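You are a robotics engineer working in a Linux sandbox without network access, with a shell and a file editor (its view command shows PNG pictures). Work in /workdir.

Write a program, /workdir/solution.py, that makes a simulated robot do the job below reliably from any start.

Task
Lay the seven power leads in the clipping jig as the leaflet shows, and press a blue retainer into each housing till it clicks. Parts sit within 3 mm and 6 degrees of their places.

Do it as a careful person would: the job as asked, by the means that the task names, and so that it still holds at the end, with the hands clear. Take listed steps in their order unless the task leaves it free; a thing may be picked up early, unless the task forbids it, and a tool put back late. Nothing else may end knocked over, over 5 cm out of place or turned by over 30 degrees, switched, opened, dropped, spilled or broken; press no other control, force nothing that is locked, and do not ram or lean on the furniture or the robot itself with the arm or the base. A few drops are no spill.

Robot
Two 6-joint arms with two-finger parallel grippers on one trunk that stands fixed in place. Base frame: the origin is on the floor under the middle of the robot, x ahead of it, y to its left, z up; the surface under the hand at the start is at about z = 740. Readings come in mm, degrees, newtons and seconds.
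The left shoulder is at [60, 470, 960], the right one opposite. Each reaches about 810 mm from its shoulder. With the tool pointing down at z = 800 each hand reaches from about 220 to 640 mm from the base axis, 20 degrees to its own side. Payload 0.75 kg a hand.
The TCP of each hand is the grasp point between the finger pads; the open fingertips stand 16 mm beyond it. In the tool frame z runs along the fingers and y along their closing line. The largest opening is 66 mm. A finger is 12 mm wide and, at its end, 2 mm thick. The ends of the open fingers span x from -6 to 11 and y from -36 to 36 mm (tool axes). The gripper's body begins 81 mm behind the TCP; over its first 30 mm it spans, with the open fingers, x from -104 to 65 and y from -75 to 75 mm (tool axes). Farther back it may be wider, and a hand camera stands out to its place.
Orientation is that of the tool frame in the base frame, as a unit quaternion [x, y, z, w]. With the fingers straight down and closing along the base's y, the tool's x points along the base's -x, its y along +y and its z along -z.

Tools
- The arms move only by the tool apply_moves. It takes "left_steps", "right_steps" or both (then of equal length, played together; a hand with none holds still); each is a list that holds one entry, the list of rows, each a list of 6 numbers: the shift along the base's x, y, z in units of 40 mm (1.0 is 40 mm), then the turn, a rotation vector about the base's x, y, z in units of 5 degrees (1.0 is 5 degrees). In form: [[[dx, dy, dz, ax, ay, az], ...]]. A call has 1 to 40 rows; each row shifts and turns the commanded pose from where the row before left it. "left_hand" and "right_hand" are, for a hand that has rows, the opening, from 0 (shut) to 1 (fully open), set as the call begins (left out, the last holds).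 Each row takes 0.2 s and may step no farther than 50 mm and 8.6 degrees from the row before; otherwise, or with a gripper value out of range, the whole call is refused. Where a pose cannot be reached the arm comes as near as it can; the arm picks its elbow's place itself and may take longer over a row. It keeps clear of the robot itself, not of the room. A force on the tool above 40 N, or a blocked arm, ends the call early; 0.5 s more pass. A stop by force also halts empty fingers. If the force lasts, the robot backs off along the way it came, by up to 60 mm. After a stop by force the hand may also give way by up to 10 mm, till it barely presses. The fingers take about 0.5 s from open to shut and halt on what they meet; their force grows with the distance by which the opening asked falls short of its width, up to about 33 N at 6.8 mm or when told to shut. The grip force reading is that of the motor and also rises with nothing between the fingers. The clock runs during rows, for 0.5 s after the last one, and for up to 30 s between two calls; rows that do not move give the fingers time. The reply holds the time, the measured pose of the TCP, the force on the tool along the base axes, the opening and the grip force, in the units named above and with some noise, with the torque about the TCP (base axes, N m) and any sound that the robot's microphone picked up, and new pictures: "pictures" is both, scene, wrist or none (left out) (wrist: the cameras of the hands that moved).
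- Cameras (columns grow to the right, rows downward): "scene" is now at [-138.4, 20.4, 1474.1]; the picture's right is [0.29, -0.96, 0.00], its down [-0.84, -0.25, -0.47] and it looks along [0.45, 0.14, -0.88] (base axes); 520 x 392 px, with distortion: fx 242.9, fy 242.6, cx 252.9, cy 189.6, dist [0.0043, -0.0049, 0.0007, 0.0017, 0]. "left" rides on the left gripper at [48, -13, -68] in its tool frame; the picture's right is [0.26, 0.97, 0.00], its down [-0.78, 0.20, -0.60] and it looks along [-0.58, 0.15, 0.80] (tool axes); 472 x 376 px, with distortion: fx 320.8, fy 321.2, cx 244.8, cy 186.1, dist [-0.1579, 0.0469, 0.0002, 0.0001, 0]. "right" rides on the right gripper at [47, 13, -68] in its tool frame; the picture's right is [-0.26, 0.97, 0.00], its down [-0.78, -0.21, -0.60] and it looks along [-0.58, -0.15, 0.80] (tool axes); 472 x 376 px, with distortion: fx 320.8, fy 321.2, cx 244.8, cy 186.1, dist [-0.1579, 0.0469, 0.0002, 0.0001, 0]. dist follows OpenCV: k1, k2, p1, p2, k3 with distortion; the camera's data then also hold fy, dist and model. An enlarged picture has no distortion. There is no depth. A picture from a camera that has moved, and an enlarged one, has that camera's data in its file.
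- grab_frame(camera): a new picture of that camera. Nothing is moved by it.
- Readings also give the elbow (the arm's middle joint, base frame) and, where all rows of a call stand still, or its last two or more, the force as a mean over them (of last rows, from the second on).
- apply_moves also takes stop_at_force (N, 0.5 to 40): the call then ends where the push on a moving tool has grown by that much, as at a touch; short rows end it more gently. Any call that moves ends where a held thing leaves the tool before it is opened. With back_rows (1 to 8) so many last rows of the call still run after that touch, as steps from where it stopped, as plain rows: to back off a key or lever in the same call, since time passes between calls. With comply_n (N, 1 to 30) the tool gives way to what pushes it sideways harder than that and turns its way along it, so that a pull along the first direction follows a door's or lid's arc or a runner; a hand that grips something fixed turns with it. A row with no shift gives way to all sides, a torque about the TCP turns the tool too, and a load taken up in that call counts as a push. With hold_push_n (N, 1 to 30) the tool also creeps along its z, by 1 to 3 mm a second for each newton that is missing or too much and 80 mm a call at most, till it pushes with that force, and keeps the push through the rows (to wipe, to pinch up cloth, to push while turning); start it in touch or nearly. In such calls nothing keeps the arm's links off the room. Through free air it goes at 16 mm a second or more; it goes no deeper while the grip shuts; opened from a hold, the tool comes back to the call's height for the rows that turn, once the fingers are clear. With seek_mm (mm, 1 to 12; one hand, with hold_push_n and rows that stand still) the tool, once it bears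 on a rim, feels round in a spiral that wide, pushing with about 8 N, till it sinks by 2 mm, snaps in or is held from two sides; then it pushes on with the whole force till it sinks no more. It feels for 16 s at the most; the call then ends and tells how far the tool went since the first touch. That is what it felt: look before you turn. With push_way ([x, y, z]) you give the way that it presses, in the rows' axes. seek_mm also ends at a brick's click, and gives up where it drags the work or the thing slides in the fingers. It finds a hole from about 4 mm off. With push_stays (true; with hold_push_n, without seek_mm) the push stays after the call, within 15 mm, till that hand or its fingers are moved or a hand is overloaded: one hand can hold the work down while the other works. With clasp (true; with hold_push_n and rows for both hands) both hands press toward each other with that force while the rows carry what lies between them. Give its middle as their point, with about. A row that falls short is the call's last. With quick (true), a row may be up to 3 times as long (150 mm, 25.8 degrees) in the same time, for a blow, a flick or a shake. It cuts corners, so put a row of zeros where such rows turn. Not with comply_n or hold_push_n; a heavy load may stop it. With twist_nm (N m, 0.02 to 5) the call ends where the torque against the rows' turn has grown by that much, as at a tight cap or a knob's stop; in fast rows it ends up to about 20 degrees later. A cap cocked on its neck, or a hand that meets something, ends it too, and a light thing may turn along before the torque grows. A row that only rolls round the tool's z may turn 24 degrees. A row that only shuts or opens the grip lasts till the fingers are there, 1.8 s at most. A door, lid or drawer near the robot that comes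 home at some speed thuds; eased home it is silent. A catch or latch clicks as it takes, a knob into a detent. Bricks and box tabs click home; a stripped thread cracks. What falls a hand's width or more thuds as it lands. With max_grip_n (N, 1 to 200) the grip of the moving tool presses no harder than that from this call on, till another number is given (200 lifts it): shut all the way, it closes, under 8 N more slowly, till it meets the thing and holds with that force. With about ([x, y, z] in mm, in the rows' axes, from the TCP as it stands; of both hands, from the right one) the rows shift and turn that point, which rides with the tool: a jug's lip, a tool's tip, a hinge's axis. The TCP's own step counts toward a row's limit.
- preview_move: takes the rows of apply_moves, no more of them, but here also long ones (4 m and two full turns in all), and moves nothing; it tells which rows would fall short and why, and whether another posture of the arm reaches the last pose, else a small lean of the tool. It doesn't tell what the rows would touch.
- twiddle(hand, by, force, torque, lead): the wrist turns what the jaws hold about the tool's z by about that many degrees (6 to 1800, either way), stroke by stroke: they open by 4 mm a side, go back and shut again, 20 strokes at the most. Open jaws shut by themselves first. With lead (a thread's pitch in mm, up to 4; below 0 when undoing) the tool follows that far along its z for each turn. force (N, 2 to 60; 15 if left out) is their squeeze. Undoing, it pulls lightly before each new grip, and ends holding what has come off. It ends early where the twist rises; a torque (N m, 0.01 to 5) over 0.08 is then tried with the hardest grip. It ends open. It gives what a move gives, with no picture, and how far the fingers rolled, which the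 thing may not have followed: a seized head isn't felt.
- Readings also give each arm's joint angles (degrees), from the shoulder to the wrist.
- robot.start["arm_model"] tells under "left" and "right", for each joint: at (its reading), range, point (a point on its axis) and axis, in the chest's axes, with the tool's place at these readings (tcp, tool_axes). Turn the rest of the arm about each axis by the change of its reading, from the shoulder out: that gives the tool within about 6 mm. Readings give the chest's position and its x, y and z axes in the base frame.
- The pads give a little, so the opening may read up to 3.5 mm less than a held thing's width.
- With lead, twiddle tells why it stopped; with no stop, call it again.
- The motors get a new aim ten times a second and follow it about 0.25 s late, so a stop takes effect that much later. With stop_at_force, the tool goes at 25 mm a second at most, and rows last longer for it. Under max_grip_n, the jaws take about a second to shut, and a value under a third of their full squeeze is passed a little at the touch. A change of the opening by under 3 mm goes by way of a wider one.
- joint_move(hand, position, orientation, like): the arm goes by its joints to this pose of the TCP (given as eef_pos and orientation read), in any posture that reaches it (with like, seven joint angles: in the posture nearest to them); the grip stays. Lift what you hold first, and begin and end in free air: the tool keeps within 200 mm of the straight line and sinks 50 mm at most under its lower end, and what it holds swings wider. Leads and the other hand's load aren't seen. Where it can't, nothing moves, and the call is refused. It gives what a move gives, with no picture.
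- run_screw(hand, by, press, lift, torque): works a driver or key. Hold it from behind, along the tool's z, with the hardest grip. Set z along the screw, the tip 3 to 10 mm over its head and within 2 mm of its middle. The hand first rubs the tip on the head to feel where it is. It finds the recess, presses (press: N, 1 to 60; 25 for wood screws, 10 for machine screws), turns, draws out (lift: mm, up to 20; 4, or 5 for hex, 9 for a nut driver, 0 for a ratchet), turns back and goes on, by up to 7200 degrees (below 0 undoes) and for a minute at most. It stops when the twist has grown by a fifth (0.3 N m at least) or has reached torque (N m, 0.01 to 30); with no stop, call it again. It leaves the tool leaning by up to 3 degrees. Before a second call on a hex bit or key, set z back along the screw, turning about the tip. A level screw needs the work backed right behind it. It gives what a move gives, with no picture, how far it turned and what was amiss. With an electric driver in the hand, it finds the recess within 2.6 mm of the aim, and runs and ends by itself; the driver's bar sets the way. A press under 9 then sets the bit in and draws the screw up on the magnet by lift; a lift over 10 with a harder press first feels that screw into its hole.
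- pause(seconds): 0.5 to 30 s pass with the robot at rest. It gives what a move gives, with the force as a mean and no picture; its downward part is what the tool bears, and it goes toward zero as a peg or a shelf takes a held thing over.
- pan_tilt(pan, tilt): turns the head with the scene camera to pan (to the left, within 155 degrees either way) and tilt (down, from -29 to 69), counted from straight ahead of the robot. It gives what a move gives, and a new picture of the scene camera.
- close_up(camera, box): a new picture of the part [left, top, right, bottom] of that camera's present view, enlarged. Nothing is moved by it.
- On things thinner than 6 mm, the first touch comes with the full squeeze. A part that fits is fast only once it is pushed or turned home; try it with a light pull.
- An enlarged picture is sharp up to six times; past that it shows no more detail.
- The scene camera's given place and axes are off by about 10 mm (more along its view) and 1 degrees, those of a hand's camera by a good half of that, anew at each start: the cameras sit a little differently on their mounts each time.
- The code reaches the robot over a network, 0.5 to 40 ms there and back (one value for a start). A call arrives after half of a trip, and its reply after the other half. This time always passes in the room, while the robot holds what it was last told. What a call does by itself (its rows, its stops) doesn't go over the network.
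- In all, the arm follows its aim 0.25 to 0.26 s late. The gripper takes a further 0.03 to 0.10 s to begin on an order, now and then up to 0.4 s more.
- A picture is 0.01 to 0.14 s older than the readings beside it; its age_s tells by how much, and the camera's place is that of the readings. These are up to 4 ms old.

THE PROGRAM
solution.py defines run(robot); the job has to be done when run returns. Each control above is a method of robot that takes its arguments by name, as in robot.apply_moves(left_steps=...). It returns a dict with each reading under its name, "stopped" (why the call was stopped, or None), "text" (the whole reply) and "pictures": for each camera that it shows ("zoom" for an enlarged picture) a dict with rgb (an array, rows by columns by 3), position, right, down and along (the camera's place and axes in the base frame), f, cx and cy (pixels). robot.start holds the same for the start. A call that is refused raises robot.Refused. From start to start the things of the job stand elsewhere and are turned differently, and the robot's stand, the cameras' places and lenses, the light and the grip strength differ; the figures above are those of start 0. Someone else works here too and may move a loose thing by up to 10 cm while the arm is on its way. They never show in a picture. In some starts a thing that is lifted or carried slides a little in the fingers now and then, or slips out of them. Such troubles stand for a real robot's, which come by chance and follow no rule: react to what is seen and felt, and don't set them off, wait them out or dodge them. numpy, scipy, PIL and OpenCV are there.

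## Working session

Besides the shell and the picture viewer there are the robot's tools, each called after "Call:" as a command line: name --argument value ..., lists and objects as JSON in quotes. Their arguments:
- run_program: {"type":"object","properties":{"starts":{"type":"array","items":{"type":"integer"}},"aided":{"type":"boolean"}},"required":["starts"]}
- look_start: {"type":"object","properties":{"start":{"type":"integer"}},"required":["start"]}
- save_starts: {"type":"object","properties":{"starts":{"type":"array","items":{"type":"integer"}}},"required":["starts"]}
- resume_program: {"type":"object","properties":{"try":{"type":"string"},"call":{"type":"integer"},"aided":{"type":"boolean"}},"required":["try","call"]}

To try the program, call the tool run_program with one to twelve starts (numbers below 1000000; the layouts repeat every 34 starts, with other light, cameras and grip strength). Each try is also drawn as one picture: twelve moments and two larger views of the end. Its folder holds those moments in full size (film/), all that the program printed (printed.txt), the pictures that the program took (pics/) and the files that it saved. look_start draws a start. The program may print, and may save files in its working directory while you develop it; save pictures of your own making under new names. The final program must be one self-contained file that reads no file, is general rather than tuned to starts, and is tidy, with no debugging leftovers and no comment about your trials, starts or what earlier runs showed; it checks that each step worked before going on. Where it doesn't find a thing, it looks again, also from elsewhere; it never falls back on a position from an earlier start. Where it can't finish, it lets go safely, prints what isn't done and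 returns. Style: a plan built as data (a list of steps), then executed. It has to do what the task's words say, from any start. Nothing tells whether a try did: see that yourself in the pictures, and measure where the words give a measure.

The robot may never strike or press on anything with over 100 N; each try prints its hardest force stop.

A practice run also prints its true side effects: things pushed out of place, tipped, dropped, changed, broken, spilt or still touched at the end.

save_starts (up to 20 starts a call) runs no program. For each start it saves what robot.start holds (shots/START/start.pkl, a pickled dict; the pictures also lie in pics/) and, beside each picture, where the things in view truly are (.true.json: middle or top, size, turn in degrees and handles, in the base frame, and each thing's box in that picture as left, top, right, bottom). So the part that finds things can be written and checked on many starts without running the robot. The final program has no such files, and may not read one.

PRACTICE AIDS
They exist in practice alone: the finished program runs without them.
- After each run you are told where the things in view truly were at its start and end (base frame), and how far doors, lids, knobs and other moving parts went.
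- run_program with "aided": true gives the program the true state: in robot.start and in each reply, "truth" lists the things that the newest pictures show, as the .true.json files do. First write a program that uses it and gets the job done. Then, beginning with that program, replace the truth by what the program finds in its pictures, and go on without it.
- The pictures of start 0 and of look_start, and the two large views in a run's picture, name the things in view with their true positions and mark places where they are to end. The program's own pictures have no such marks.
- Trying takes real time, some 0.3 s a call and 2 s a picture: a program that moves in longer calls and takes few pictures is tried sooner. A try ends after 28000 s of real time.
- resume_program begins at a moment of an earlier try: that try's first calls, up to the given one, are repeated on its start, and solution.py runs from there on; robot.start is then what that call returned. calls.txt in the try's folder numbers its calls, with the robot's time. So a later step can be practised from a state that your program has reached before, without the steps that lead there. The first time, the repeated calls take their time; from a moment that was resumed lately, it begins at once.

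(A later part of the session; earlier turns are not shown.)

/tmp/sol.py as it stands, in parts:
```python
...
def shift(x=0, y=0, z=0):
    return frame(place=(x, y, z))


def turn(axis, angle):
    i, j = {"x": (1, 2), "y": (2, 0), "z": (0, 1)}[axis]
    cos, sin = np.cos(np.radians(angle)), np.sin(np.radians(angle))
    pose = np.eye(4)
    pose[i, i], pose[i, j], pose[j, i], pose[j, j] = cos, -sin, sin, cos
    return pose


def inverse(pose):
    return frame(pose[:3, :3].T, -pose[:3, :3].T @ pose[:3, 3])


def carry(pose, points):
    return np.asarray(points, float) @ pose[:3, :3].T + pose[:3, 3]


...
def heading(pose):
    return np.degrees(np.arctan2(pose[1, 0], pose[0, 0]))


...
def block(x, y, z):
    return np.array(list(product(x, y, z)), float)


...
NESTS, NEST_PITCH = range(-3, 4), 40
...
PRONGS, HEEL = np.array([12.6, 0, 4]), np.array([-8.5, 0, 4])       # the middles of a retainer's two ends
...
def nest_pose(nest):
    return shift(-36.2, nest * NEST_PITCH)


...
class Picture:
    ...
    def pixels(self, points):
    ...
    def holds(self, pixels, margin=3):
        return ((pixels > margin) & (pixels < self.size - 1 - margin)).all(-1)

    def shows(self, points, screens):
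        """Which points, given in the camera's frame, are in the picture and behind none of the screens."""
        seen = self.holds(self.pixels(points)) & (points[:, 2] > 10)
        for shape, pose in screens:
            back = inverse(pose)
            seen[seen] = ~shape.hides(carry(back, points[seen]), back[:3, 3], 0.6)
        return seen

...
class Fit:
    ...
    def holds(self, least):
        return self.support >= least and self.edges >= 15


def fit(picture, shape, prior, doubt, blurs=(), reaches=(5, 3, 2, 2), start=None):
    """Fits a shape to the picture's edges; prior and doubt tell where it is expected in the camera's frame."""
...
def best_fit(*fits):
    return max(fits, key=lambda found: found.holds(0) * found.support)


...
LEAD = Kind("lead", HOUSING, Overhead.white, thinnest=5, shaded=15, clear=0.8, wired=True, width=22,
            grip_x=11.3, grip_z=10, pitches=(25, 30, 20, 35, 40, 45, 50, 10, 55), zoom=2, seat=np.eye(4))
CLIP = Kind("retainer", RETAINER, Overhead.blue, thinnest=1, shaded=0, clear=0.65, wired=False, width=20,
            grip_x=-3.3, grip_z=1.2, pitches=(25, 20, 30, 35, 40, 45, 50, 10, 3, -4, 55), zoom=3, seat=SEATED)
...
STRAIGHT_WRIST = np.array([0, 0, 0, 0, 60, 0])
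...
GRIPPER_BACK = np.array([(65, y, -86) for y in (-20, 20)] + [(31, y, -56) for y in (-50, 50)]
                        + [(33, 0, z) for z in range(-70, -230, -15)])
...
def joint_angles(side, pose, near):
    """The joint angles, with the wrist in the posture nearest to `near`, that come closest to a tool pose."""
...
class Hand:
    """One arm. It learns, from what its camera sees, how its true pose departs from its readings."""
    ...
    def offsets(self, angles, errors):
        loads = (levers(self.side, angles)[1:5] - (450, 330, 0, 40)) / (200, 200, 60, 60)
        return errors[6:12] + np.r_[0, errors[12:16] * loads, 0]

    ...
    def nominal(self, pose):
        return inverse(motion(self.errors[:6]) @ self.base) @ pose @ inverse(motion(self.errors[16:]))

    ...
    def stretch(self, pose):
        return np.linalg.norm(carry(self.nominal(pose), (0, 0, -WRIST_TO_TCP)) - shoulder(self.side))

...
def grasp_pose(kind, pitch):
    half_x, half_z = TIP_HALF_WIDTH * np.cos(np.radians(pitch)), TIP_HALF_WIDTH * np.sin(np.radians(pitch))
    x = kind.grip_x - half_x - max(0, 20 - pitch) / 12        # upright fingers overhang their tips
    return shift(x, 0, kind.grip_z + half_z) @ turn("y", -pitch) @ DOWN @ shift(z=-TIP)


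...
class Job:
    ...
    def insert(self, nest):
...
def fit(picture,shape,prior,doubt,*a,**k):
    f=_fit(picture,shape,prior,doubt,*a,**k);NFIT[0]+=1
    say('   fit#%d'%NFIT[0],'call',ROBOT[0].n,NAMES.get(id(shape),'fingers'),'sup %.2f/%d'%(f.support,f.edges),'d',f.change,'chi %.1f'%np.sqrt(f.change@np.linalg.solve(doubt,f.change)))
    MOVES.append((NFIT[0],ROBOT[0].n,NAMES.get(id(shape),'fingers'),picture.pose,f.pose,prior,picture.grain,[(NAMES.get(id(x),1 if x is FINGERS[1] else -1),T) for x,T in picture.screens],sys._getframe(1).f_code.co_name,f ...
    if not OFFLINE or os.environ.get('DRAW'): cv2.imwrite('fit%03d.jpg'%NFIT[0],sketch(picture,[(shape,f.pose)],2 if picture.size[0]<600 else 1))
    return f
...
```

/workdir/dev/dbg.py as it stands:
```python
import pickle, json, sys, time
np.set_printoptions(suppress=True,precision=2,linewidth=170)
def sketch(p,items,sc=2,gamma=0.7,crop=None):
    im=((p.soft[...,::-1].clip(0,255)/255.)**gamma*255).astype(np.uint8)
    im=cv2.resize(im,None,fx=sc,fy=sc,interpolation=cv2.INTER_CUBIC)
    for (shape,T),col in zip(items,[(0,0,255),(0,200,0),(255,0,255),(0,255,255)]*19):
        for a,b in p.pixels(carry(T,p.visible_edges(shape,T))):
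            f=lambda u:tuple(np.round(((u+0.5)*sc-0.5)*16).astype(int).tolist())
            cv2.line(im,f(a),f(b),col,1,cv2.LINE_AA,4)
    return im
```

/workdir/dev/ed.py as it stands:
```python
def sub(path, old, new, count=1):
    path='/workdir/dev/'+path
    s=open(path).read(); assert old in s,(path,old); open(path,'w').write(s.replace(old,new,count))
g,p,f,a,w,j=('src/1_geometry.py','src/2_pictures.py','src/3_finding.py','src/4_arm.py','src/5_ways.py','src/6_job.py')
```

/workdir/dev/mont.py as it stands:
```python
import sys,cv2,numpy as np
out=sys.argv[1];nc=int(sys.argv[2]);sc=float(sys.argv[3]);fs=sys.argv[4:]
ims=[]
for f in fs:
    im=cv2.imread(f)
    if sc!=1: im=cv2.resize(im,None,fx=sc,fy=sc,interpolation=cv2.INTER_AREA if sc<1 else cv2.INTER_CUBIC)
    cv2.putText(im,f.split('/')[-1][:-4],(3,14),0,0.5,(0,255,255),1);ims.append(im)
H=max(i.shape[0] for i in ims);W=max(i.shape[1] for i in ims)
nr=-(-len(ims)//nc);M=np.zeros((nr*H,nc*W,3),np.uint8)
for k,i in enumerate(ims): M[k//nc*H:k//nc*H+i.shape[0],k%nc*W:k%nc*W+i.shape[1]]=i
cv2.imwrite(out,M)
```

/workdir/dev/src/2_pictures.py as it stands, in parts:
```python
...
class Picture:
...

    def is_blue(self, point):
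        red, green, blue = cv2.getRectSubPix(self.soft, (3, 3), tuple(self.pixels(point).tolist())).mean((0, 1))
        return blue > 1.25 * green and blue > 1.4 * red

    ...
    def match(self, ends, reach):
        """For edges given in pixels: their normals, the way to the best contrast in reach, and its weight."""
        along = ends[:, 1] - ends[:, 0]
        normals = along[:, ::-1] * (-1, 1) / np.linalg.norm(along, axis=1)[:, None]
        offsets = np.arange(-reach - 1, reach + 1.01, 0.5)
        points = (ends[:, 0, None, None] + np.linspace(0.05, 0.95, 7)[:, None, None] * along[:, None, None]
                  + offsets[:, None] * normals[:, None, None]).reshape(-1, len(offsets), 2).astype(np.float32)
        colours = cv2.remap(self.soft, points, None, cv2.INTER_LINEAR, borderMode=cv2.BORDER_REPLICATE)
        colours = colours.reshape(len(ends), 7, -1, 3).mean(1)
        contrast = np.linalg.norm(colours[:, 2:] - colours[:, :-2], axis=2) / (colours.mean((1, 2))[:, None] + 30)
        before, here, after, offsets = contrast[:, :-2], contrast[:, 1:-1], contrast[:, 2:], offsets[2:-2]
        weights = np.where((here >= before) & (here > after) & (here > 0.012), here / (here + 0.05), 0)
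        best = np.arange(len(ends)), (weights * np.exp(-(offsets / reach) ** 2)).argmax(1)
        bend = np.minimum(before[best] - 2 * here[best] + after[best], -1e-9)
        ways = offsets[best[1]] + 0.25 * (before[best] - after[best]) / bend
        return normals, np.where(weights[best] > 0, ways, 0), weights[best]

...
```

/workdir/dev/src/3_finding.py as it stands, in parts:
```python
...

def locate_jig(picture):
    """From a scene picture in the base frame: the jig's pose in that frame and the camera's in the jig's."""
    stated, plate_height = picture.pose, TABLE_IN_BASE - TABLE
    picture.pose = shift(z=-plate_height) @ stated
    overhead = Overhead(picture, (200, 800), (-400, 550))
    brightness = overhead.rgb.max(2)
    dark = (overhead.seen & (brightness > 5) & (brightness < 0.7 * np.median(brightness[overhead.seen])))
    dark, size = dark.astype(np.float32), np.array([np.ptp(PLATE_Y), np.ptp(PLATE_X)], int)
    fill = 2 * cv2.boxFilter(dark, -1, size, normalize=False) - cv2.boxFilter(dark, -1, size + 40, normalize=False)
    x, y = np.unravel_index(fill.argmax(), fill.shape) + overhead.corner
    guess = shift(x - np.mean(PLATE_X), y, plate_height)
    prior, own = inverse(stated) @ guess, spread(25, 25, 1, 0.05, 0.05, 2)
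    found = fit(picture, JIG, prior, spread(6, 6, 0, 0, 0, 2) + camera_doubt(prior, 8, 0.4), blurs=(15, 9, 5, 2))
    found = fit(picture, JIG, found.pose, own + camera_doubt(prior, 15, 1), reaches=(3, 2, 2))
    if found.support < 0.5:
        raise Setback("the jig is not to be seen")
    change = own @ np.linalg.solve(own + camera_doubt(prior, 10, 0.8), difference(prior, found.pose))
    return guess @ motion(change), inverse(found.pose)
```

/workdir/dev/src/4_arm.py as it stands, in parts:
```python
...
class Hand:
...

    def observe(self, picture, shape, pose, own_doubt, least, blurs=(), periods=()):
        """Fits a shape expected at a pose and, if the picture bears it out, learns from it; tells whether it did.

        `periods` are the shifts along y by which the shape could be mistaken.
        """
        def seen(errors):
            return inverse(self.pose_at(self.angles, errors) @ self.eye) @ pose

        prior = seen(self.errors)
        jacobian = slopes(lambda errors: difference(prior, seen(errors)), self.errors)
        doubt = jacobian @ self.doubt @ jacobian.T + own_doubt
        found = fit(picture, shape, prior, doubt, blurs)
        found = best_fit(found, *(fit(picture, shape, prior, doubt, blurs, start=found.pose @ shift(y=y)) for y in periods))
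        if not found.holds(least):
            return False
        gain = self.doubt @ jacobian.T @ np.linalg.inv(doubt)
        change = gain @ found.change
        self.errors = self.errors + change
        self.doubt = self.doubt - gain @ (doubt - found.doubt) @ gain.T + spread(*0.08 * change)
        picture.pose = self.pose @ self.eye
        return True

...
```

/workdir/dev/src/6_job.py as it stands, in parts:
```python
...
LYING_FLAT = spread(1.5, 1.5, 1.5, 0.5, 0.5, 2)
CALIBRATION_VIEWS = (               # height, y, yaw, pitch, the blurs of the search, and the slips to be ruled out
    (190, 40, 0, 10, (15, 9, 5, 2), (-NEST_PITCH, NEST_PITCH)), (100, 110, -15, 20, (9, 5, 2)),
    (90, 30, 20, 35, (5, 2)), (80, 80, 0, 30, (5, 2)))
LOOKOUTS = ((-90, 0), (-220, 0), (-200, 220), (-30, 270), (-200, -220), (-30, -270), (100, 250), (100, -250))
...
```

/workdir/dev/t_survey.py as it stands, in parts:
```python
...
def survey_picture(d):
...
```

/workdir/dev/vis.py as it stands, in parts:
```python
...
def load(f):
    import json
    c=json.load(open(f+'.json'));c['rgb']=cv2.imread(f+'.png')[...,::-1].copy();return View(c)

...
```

```bash
cd /workdir/dev; cp -r src src_v5; python3 - <<'E'
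from ed import *
sub(f,'''def locate_jig(picture):''','''def spans_plate(picture, pose):
    """Whether the dark plate ends where a jig of this pose, in the camera's frame, has its sides."""
    inner, outer = (carry(pose, block(range(-160, -40, 10), (-y, y), (0,))) for y in (128, 152))
    seen = picture.shows(inner, picture.screens) & picture.shows(outer, picture.screens)
    if seen.sum() < 3:
        return False
    dark, light = (picture.colours(picture.pixels(points[None, seen])).max(2) for points in (inner, outer))
    return np.median(light / (dark + 1)) > 1.22


def locate_jig(picture):''')
sub(p,'''    def is_blue(self, point):
        red, green, blue = cv2.getRectSubPix(self.soft, (3, 3), tuple(self.pixels(point).tolist())).mean((0, 1))
''','''    def colours(self, pixels):
        return cv2.remap(self.soft, pixels.astype(np.float32), None, cv2.INTER_LINEAR, borderMode=cv2.BORDER_REPLICATE)

    def is_blue(self, point):
        red, green, blue = cv2.getRectSubPix(self.soft, (3, 3), tuple(self.pixels(point).tolist())).mean((0, 1))
''')
sub(p,'''                  + offsets[:, None] * normals[:, None, None]).reshape(-1, len(offsets), 2).astype(np.float32)
        colours = cv2.remap(self.soft, points, None, cv2.INTER_LINEAR, borderMode=cv2.BORDER_REPLICATE)
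        colours = colours.reshape(len(ends), 7, -1, 3).mean(1)
''','''                  + offsets[:, None] * normals[:, None, None])
        colours = self.colours(points.reshape(-1, len(offsets), 2)).reshape(len(ends), 7, -1, 3).mean(1)
''')
sub(a,'''least, blurs=(), periods=()):''','''least, blurs=(), first=False):''')
sub(a,'''        `periods` are the shifts along y by which the shape could be mistaken.
''','''        At a `first` look at the jig, one nest may be taken for the next; the plate's sides then decide.
''')
sub(a,'''        found = best_fit(found, *(fit(picture, shape, prior, doubt, blurs, start=found.pose @ shift(y=y)) for y in periods))
        if not found.holds(least):
''','''        for y in (-NEST_PITCH, 2 * NEST_PITCH) * first:
            if not spans_plate(picture, found.pose):
                found = fit(picture, shape, prior, doubt, blurs, start=found.pose @ shift(y=y))
        if not found.holds(least) or first and not spans_plate(picture, found.pose):
''')
sub(j,'''# height, y, yaw, pitch, the blurs of the search, and the slips to be ruled out
    (190, 40, 0, 10, (15, 9, 5, 2), (-NEST_PITCH, NEST_PITCH)), (100, 110, -15, 20, (9, 5, 2)),
''','''# height, y, yaw, pitch, the blurs of the search, and whether it is a first look
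    (190, 40, 0, 10, (15, 9, 5, 2), True), (100, 110, -15, 20, (9, 5, 2)),
''')
E
python3 - <<'E'
import json,numpy as np
for s in range(20):
    t=json.load(open(f'/workdir/shots/{s}/pics/000_scene.true.json'));t=t if isinstance(t,list) else t['things']
    jig=[x for x in t if 'jig' in x['name']]
    L=np.array([x['centre'][:2] for x in t if x['name']=='power lead']);R=np.array([x['centre'][:2] for x in t if x['name']=='power lead retainer'])
    print(s,[ (x['centre'],x.get('yaw')) for x in jig],'ret',R.mean(0).round(),'leads y',np.sort(L[:,1]).round(),'x',L[np.argsort(L[:,1]),0].round())
E
```

```text
0 [] ret [383.  94.] leads y [-165. -152.  -86.  -40.  306.  411.  449.] x [536. 661. 532. 545. 525. 467. 602.]
1 [] ret [269. 170.] leads y [-231. -214. -149.  -67.  288.  339.  344.] x [482. 565. 340. 403. 444. 461. 636.]
2 [] ret [342. 210.] leads y [-155. -100.  -91.  -28.  318.  395.  467.] x [626. 431. 612. 443. 578. 514. 588.]
3 [] ret [274.  95.] leads y [-183. -113.  -92.  -31.  333.  397.  453.] x [526. 345. 476. 431. 539. 369. 582.]
4 [] ret [326. 103.] leads y [-163.  -93.  -72.  -32.  354.  364.  455.] x [413. 412. 647. 521. 601. 492. 628.]
5 [] ret [314.  78.] leads y [-160.  -88.  -44.  -34.  333.  403.  411.] x [452. 659. 575. 473. 445. 511. 393.]
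6 [] ret [313. -28.] leads y [-275. -199. -196. -122.  207.  318.  335.] x [461. 449. 588. 500. 546. 381. 571.]
7 [] ret [302.  77.] leads y [-290. -264. -205. -191.  158.  232.  313.] x [396. 661. 413. 582. 574. 609. 528.]
8 [] ret [445.  60.] leads y [-245. -217. -193. -123.  232.  246.  325.] x [628. 549. 716. 634. 583. 697. 627.]
9 [] ret [283. 108.] leads y [-167. -111.  -99.  -40.  321.  337.  393.] x [465. 606. 420. 420. 581. 386. 379.]
10 [] ret [371.  89.] leads y [-276. -214. -210. -141.  235.  282.  349.] x [551. 634. 480. 606. 531. 630. 536.]
11 [] ret [318. 236.] leads y [-116.  -69.  -64.   15.  361.  426.  441.] x [478. 463. 582. 505. 556. 620. 428.]
12 [] ret [302. 104.] leads y [-331. -286. -218. -201.  185.  239.  296.] x [407. 479. 521. 619. 516. 510. 585.]
13 [] ret [248.  78.] leads y [-275. -231. -168.  -71.  236.  280.  324.] x [376. 481. 405. 602. 442. 491. 394.]
14 [] ret [263.  59.] leads y [-179.  -84.  -80.  -15.  307.  353.  419.] x [427. 545. 451. 530. 537. 403. 591.]
15 [] ret [324. 223.] leads y [-211. -154. -154.  -95.  221.  341.  401.] x [415. 405. 575. 603. 619. 608. 644.]
16 [] ret [317.  52.] leads y [-255. -249. -198. -120.  210.  258.  354.] x [406. 593. 555. 538. 446. 530. 458.]
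17 [] ret [ 280. -114.] leads y [-291. -260. -220. -173.  150.  256.  265.] x [569. 369. 496. 546. 532. 547. 344.]
18 [] ret [254. -11.] leads y [-269. -217. -191. -142.  218.  300.  358.] x [364. 496. 391. 475. 495. 420. 466.]
19 [] ret [263.   1.] leads y [-239. -225. -124. -124.  271.  273.  357.] x [370. 617. 564. 416. 544. 380. 434.]
```

```bash
cd /workdir/dev; python3 - <<'E'
from ed import *
sub(a,'''        found = fit(picture, shape, prior, doubt, blurs)
        for y in (-NEST_PITCH, 2 * NEST_PITCH) * first:
            if not spans_plate(picture, found.pose):
                found = fit(picture, shape, prior, doubt, blurs, start=found.pose @ shift(y=y))
''','''        found = guess = fit(picture, shape, prior, doubt, blurs)
        for y in (-NEST_PITCH, NEST_PITCH):
            if first and not spans_plate(picture, found.pose):
                found = fit(picture, shape, prior, doubt, blurs, start=guess.pose @ shift(y=y))
''')
E
python3 - <<'E'
import json,numpy as np
t=json.load(open(f'/workdir/shots/8/pics/000_scene.true.json'));t=t if isinstance(t,list) else t['things']
for x in t: print(x)
E
cat > /tmp/jigs.py <<'E'
import sys,glob;sys.path.insert(0,'/workdir/dev')
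import t_survey as t,numpy as np
seen=set()
for d in sorted(glob.glob('/workdir/runs/02[012]_*'),key=lambda d:int(d.split('start')[1])):
    s=int(d.split('start')[1])
    if s in seen: continue
    seen.add(s);p,jig=t.survey_picture(d);print(s,jig[:3,3].round(),round(t.heading(jig),1))
E
python3 /tmp/jigs.py
```

```text
{'name': 'power lead', 'centre': [583.0, 232.0, 750.0], 'size': [22.0, 20.0, 59.0], 'yaw': -94.0, 'tilt': 90, 'foot_top_z': [740.0, 761.0], 'box': [208, 134, 224, 168]}
{'name': 'power lead', 'centre': [697.0, 246.0, 750.0], 'size': [22.0, 20.0, 59.0], 'yaw': -106.0, 'tilt': 90, 'foot_top_z': [740.0, 761.0], 'box': [204, 125, 218, 143]}
{'name': 'power lead', 'centre': [627.0, 325.0, 750.0], 'size': [22.0, 20.0, 59.0], 'yaw': -96.0, 'tilt': 90, 'foot_top_z': [740.0, 761.0], 'box': [185, 124, 204, 156]}
{'name': 'power lead', 'centre': [634.0, -123.0, 750.0], 'size': [22.0, 20.0, 59.0], 'yaw': -85.0, 'tilt': 90, 'foot_top_z': [740.0, 761.0], 'box': [309, 131, 317, 166]}
{'name': 'power lead', 'centre': [549.0, -217.0, 750.0], 'size': [22.0, 20.0, 59.0], 'yaw': -86.0, 'tilt': 90, 'foot_top_z': [740.0, 761.0], 'box': [334, 150, 346, 188]}
{'name': 'power lead', 'centre': [716.0, -193.0, 750.0], 'size': [22.0, 20.0, 59.0], 'yaw': -84.0, 'tilt': 90, 'foot_top_z': [740.0, 761.0], 'box': [330, 130, 337, 151]}
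{'name': 'power lead', 'centre': [628.0, -245.0, 750.0], 'size': [22.0, 20.0, 59.0], 'yaw': -91.0, 'tilt': 90, 'foot_top_z': [740.0, 761.0], 'box': [342, 140, 349, 170]}
{'name': 'power lead retainer', 'centre': [457.0, 179.0, 754.0], 'size': [20.0, 8.0, 21.0], 'yaw': -92.0, 'tilt': 90, 'foot_top_z': [750.0, 758.0], 'box': [223, 163, 230, 169]}
{'name': 'power lead retainer', 'centre': [453.0, 140.0, 754.0], 'size': [20.0, 8.0, 21.0], 'yaw': -97.0, 'tilt': 90, 'foot_top_z': [750.0, 758.0], 'box': [234, 165, 241, 171]}
{'name': 'power lead retainer', 'centre': [449.0, 100.0, 754.0], 'size': [20.0, 8.0, 21.0], 'yaw': -93.0, 'tilt': 90, 'foot_top_z': [750.0, 758.0], 'box': [246, 167, 252, 173]}
{'name': 'power lead retainer', 'centre': [445.0, 61.0, 754.0], 'size': [20.0, 8.0, 21.0], 'yaw': -96.0, 'tilt': 90, 'foot_top_z': [750.0, 758.0], 'box': [257, 169, 263, 175]}
{'name': 'power lead retainer', 'centre': [441.0, 20.0, 754.0], 'size': [20.0, 8.0, 21.0], 'yaw': -93.0, 'tilt': 90, 'foot_top_z': [750.0, 758.0], 'box': [268, 170, 275, 177]}
{'name': 'power lead retainer', 'centre': [437.0, -19.0, 754.0], 'size': [20.0, 8.0, 21.0], 'yaw': -94.0, 'tilt': 90, 'foot_top_z': [750.0, 758.0], 'box': [280, 173, 286, 179]}
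{'name': 'power lead retainer', 'centre': [433.0, -58.0, 754.0], 'size': [20.0, 8.0, 21.0], 'yaw': -102.0, 'tilt': 90, 'foot_top_z': [750.0, 758.0], 'box': [291, 174, 297, 181]}
{'name': 'retainer rest', 'centre': [445.0, 61.0, 745.0], 'size': [272.0, 26.0, 10.0], 'yaw': -96.0, 'tilt': 0, 'foot_top_z': [740.0, 750.0], 'box': [222, 163, 299, 184]}
{'name': 'pink test lead', 'centre': [448.0, 432.0, 743.0], 'corners': [[397.0, 441.0, 742.0], [397.0, 416.0, 742.0], [529.0, 444.0, 747.0], [529.0, 444.0, 747.0]], 'top_z': 748.0, 'box': [151, 147, 166, 177]}
0 [632. 141. 748.] -0.3
1 [517. 101. 748.] 0.4
2 [542. 145. 748.] -0.7
3 [503. 135. 748.] -0.8
4 [558. 149. 748.] -0.1
5 [539. 140. 748.] -0.8
6 [551.  47. 748.] -0.4
7 [556.   1. 748.] 0.0
8 [640.  38. 748.] -0.3
9 [494. 133. 748.] -0.2
10 [603.  53. 748.] 0.1
11 [559. 184. 748.] -0.3
12 [542. -16. 748.] 0.1
13 [508.  48. 748.] -0.1
14 [523. 144. 748.] -0.6
15 [530.  85. 748.] -0.4
16 [507.  45. 748.] 1.1
17 [492.   8. 748.] 0.1
18 [476.  50. 748.] -0.0
19 [477.  37. 748.] -0.3
```

```bash
cd /workdir; grep -hE 'approach' runs/021_start8/printed.txt runs/021_start10/printed.txt runs/020_start0/printed.txt | cut -c1-200; python3 dev/mont.py /tmp/m.png 2 1.0 runs/021_start8/film/0[2357]*.png
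```

```text
  35.4 approach left lead [-35. 281.  -8.   0.   0.  -6.] cost 0.0 grasp [  0. -25.   0.] skew 0 end [-36. 120.   0.   0.   0.   0.]  stretch 497 565 call 39
  64.1 approach left lead [-79. 188.  -8.   0.   0.  -4.] cost 1.0 grasp [  0. -30.   0.] skew 0 end [-36.  80.   0.   0.   0.   0.]  stretch 478 576 call 63
  93.0 approach right lead [ -35. -291.   -8.    0.    0.   -2.] cost 5.5 grasp [  0. -45.   0.] skew 0 end [ -36. -120.    0.    0.    0.    0.]  stretch 477 573 call 88
 125.1 approach left lead [ 33. 202.  -8.   0.   0. -15.] cost 4.8 grasp [  0. -40.   0.] skew 0 end [-36.  40.   0.   0.   0.   0.]  stretch 540 579 call 113
 157.9 approach right lead [-112. -262.   -8.    0.    0.    0.] cost 33.1 grasp [  0. -50.   0.] skew 0 end [-36. -81.   2.   9.   0.   1.]  stretch 416 572 call 138
 279.6 approach right retainer [-220. -103.    2.    0.    0.   -9.] cost 4.0 grasp [  0. -40.   0.] skew 0 end [ -36. -120.    6.    0.    0.    0.]  stretch 491 570 call 279
 316.4 approach right retainer [-216.  -65.    2.    0.    0.   -4.] cost 20.3 grasp [  0. -50.   0.] skew 0 end [-36. -81.   7.   3.   0.   1.]  stretch 508 574 call 316
 359.0 approach left retainer [-205.   55.    2.    0.    0.    0.] cost 3.0 grasp [  0. -35.   0.] skew 0 end [-36.  40.   6.   0.   0.   0.]  stretch 454 578 call 363
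 394.4 approach left retainer [-201.   96.    2.    0.    0.    0.] cost 0.0 grasp [  0. -25.   0.] skew 0 end [-36.  80.   6.   0.   0.   0.]  stretch 444 577 call 399
 429.9 approach left retainer [-197.  134.    2.    0.    0.    4.] cost 0.0 grasp [  0. -25.   0.] skew 0 end [-36. 120.   6.   0.   0.   0.]  stretch 425 554 call 436
  35.5 approach left lead [-75. 305.  -8.   0.   0. -11.] cost 1.1 grasp [  0. -25.   0.] skew 0 end [-36. 120.   0.   0.   0.   0.]  stretch 408 529 call 39
  65.2 approach left lead [ 17. 235.  -8.   0.   0.  13.] cost 0.0 grasp [  0. -25.   0.] skew 0 end [-36.  80.   0.   0.   0.   0.]  stretch 529 553 call 63
  96.1 approach left lead [-80. 190.  -8.   0.   0.   9.] cost 0.0 grasp [  0. -25.   0.] skew 0 end [-36.  40.   0.   0.   0.   0.]  stretch 461 579 call 87
 127.4 approach right lead [ -61. -322.   -8.    0.    0.    0.] cost 1.0 grasp [  0. -30.   0.] skew 0 end [ -36. -120.    0.    0.    0.    0.]  stretch 441 575 call 112
 159.1 approach right lead [  -6. -188.   -8.    0.    0.   15.] cost 30.3 grasp [  0. -40.   0.] skew 0 end [-85. -50.   0.   0.   0.   0.] RELAY stretch 516 575 call 137
 185.4 approach left lead [-85. -50.   0.   0.   0.   0.] cost 6.3 grasp [  0. -45.   0.] skew 0 end [-36.   0.   0.   0.   0.   0.]  stretch 575 565 call 155
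 215.6 approach right lead [  21. -259.   -8.    0.    0.    0.] cost 5.6 grasp [  0. -45.   0.] skew 0 end [-36. -80.   0.   0.   0.   0.]  stretch 505 574 call 180
 248.6 approach right lead [-130. -259.   -8.    0.    0.   25.] cost 35.2 grasp [  0. -50.   0.] skew 0 end [-36. -41.   2.   9.   0.   1.]  stretch 347 576 call 205
 280.9 approach right retainer [-229.  -75.    2.    0.    0.   -4.] cost 0.0 grasp [  0. -25.   0.] skew 0 end [ -36. -120.    6.    0.    0.    0.]  stretch 500 577 call 229
 317.3 approach right retainer [-230.  -36.    2.    0.    0.    2.] cost 4.0 grasp [  0. -40.   0.] skew 0 end [-36. -80.   6.   0.   0.   0.]  stretch 506 574 call 267
 353.7 approach left retainer [-232.    3.    2.    0.    0.    6.] cost 15.7 grasp [  0. -50.   0.] skew 0 end [-36. -39.   7.  -3.   0.  -1.]  stretch 468 570 call 305
 394.0 approach left retainer [-233.   44.    2.    0.    0.    4.] cost 3.0 grasp [  0. -35.   0.] skew 0 end [-36.   0.   6.   0.   0.   0.]  stretch 433 573 call 344
 432.2 approach left retainer [-235.   84.    2.    0.    0.    8.] cost 0.0 grasp [  0. -25.   0.] skew 0 end [-36.  40.   6.   0.   0.   0.]  stretch 416 567 call 383
 471.2 approach left retainer [-236.  125.    2.    0.    0.    4.] cost 0.0 grasp [  0. -25.   0.] skew 0 end [-36.  80.   6.   0.   0.   0.]  stretch 376 541 call 422
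 509.1 approach left retainer [-237.  164.    2.    0.    0.    9.] cost 0.0 grasp [  0. -25.   0.] skew 0 end [-36. 120.   6.   0.   0.   0.]  stretch 351 516 call 460
  35.5 approach left lead [ -8. 308.  -8.   0.   0. -30.] cost 0.0 grasp [  0. -25.   0.] skew 0 end [-36. 120.   0.   0.   0.   0.]  stretch 467 471 call 39
  67.9 approach left lead [-147.  264.   -8.    0.    0.    0.] cost 3.8 grasp [  0. -35.   0.] skew 0 end [-36.  80.   0.   0.   0.   0.]  stretch 290 462 call 64
  99.8 approach left lead [-88. 159.  -8.   0.   0.   4.] cost 0.3 grasp [  0. -25.   0.] skew 0 end [-36.  40.   0.   0.   0.   0.]  stretch 409 509 call 88
 127.2 approach left lead [ -68. -184.   -8.    0.    0.   -6.] cost 26.5 grasp [  0. -50.   0.] skew -8 end [-36.   0.   0.   0.   0.   0.]  stretch 573 480 call 112
 157.5 approach right lead [ -81. -231.   -8.    0.    0.   -9.] cost 40.8 grasp [  0. -50.   0.] skew 0 end [ -85. -120.    0.    0.    0.    0.] RELAY stretch 516 581 call 137
 183.7 approach left lead [ -85. -120.    0.    0.    0.    0.] cost 0.0 grasp [  0. -25.   0.] skew 0 end [-36. -40.   0.   0.   0.   0.]  stretch 580 557 call 156
 213.3 approach right lead [  52. -296.   -8.    0.    0.  -17.] cost 57.2 grasp [  0. -50.   0.] skew 8 end [ -85. -120.    0.    0.    0.    0.] RELAY stretch 564 581 call 181
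 242.2 approach left lead [ -85. -120.    0.    0.    0.    0.] cost 0.4 grasp [  0. -25.   0.] skew 0 end [-36. -80.   0.   0.   0.   0.]  stretch 580 584 call 201
 273.5 approach right lead [ -77. -311.   -8.    0.    0.    4.] cost 45.8 grasp [  0. -50.   0.] skew 0 end [ -85. -120.    0.    0.    0.    0.] RELAY stretch 434 581 call 230
 301.6 approach left lead [ -85. -120.    0.    0.    0.    0.] cost 5.0 grasp [  0. -45.   0.] skew 0 end [ -36. -120.    0.    0.    0.    0.]  stretch 544 574 call 249
 341.1 approach left retainer [-250. -168.    2.    0.    0.  -15.] cost 3.2 grasp [  0. -35.   0.] skew 0 end [ -36. -120.    6.    0.    0.    0.]  stretch 487 581 call 287
 372.1 approach left retainer [-249. -170.    2.    0.    0.  -15.] cost 3.2 grasp [  0. -35.   0.] skew 0 end [ -36. -120.    6.    0.    0.    0.]  stretch 489 581 call 314
 403.6 approach left retainer [-249. -170.    2.    0.    0.  -11.] cost 3.2 grasp [  0. -35.   0.] skew 0 end [ -36. -120.    6.    0.    0.    0.]  stretch 497 581 call 341
 439.5 approach left retainer [-243. -131.    2.    0.    0.   -5.] cost 0.0 grasp [  0. -25.   0.] skew 0 end [-36. -80.   6.   0.   0.   0.]  stretch 488 573 call 379
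 476.6 approach left retainer [-235.  -91.    2.    0.    0.   -4.] cost 0.0 grasp [  0. -25.   0.] skew 0 end [-36. -40.   6.   0.   0.   0.]  stretch 457 546 call 420
 512.3 approach left retainer [-227.  -53.    2.    0.    0.   -6.] cost 0.0 grasp [  0. -25.   0.] skew 0 end [-36.   0.   6.   0.   0.   0.]  stretch 425 520 call 459
 547.7 approach left retainer [-220.  -14.    2.    0.    0.   -4.] cost 0.0 grasp [  0. -25.   0.] skew 0 end [-36.  40.   6.   0.   0.   0.]  stretch 399 496 call 498
 583.3 approach left retainer [-212.   26.    2.    0.    0.   -6.] cost 0.0 grasp [  0. -25.   0.] skew 0 end [-36.  80.   6.   0.   0.   0.]  stretch 369 475 call 537
 618.6 approach left retainer [-204.   64.    2.    0.    0.    2.] cost 0.0 grasp [  0. -25.   0.] skew 0 end [-36. 120.   6.   0.   0.   0.]  stretch 356 456 call 575
```

View /tmp/m.png

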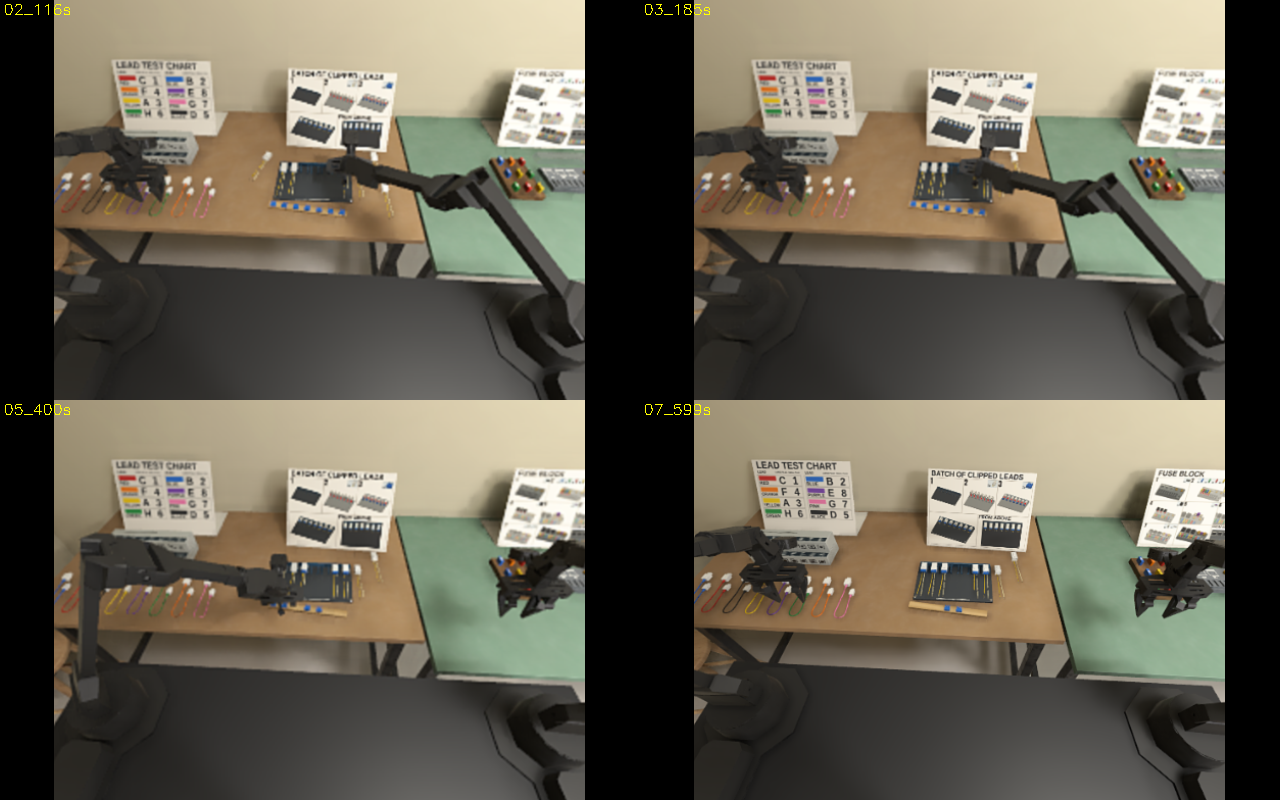

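```bash
cd /workdir/dev; cat > t_reach.py <<'E'
import glob
for f in sorted(glob.glob('/workdir/dev/src/*.py'))+['/workdir/dev/dbg.py']: exec(compile(open(f).read(),f,'exec'))
def ideal(side,jx,jy):
    h=Hand.__new__(Hand);h.side=side;h.errors=np.zeros(22);h.base=inverse(shift(jx,jy,748));return h
def lift(h,pose): 
    return joint_angles(h.side,h.nominal(pose),STRAIGHT_WRIST)[1] if h.stretch(pose)<603 else 99
if __name__=='__main__':
  for kind,pivot,opts in((LEAD,(7,0,2.5),[(0,0),(12,1.5),(12,3),(16,3),(20,3),(24,3),(28,3),(20,6)]),(CLIP,PRONGS,[(0,0),(3,3),(3,6),(3,9),(3,12),(8,6),(8,9),(12,9)])):
    for roll,yaw in opts:
        end=nest_pose(0)@kind.seat@shift(z=0.18*roll*(kind is LEAD))@shift(*pivot)@turn('z',yaw)@turn('x',roll)@shift(*-np.array(pivot))
        row=[]
        for pitch in (35,40,45,50,55,60):
            T=end@grasp_pose(kind,pitch)
            row.append('%d(%2d)'%(max(x for x in range(500,760) if lift(ideal('right',x,0),T)<68.5),carry(T,np.vstack([GRIPPER_BACK,[(33,75,-81),(33,-75,-81)]]))[:,2].min()))
        print(kind.name,roll,yaw,*row)
E
python3 t_reach.py
```

```text
lead 0 0 571(53) 580(48) 587(39) 590(29) 590(19) 586( 8)
lead 12 1.5 618(44) 626(39) 631(33) 633(26) 632(16) 625( 6)
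lead 12 3 620(44) 629(39) 635(33) 637(26) 636(16) 631( 6)
lead 16 3 631(41) 640(35) 645(29) 647(24) 645(15) 639( 6)
lead 20 3 641(37) 649(32) 653(26) 655(20) 652(14) 646( 5)
lead 24 3 650(33) 657(28) 661(22) 662(17) 659(11) 652( 4)
lead 28 3 657(29) 664(24) 668(19) 668(13) 665( 7) 657( 0)
lead 20 6 643(37) 652(32) 657(26) 660(20) 659(14) 653( 5)
retainer 0 0 584(51) 593(45) 600(37) 603(26) 603(16) 598( 6)
retainer 3 3 604(48) 614(43) 621(36) 625(25) 625(15) 621( 5)
retainer 3 6 612(48) 623(43) 631(36) 636(25) 637(15) 634( 5)
retainer 3 9 619(48) 631(43) 639(36) 645(25) 647(15) 645( 5)
retainer 3 12 625(48) 637(43) 647(36) 653(25) 656(15) 655( 5)
retainer 8 6 627(44) 637(38) 644(32) 648(24) 648(13) 644( 3)
retainer 8 9 632(44) 643(38) 651(32) 656(24) 657(13) 654( 3)
retainer 12 9 641(40) 652(34) 659(28) 663(22) 664(12) 660( 2)
```

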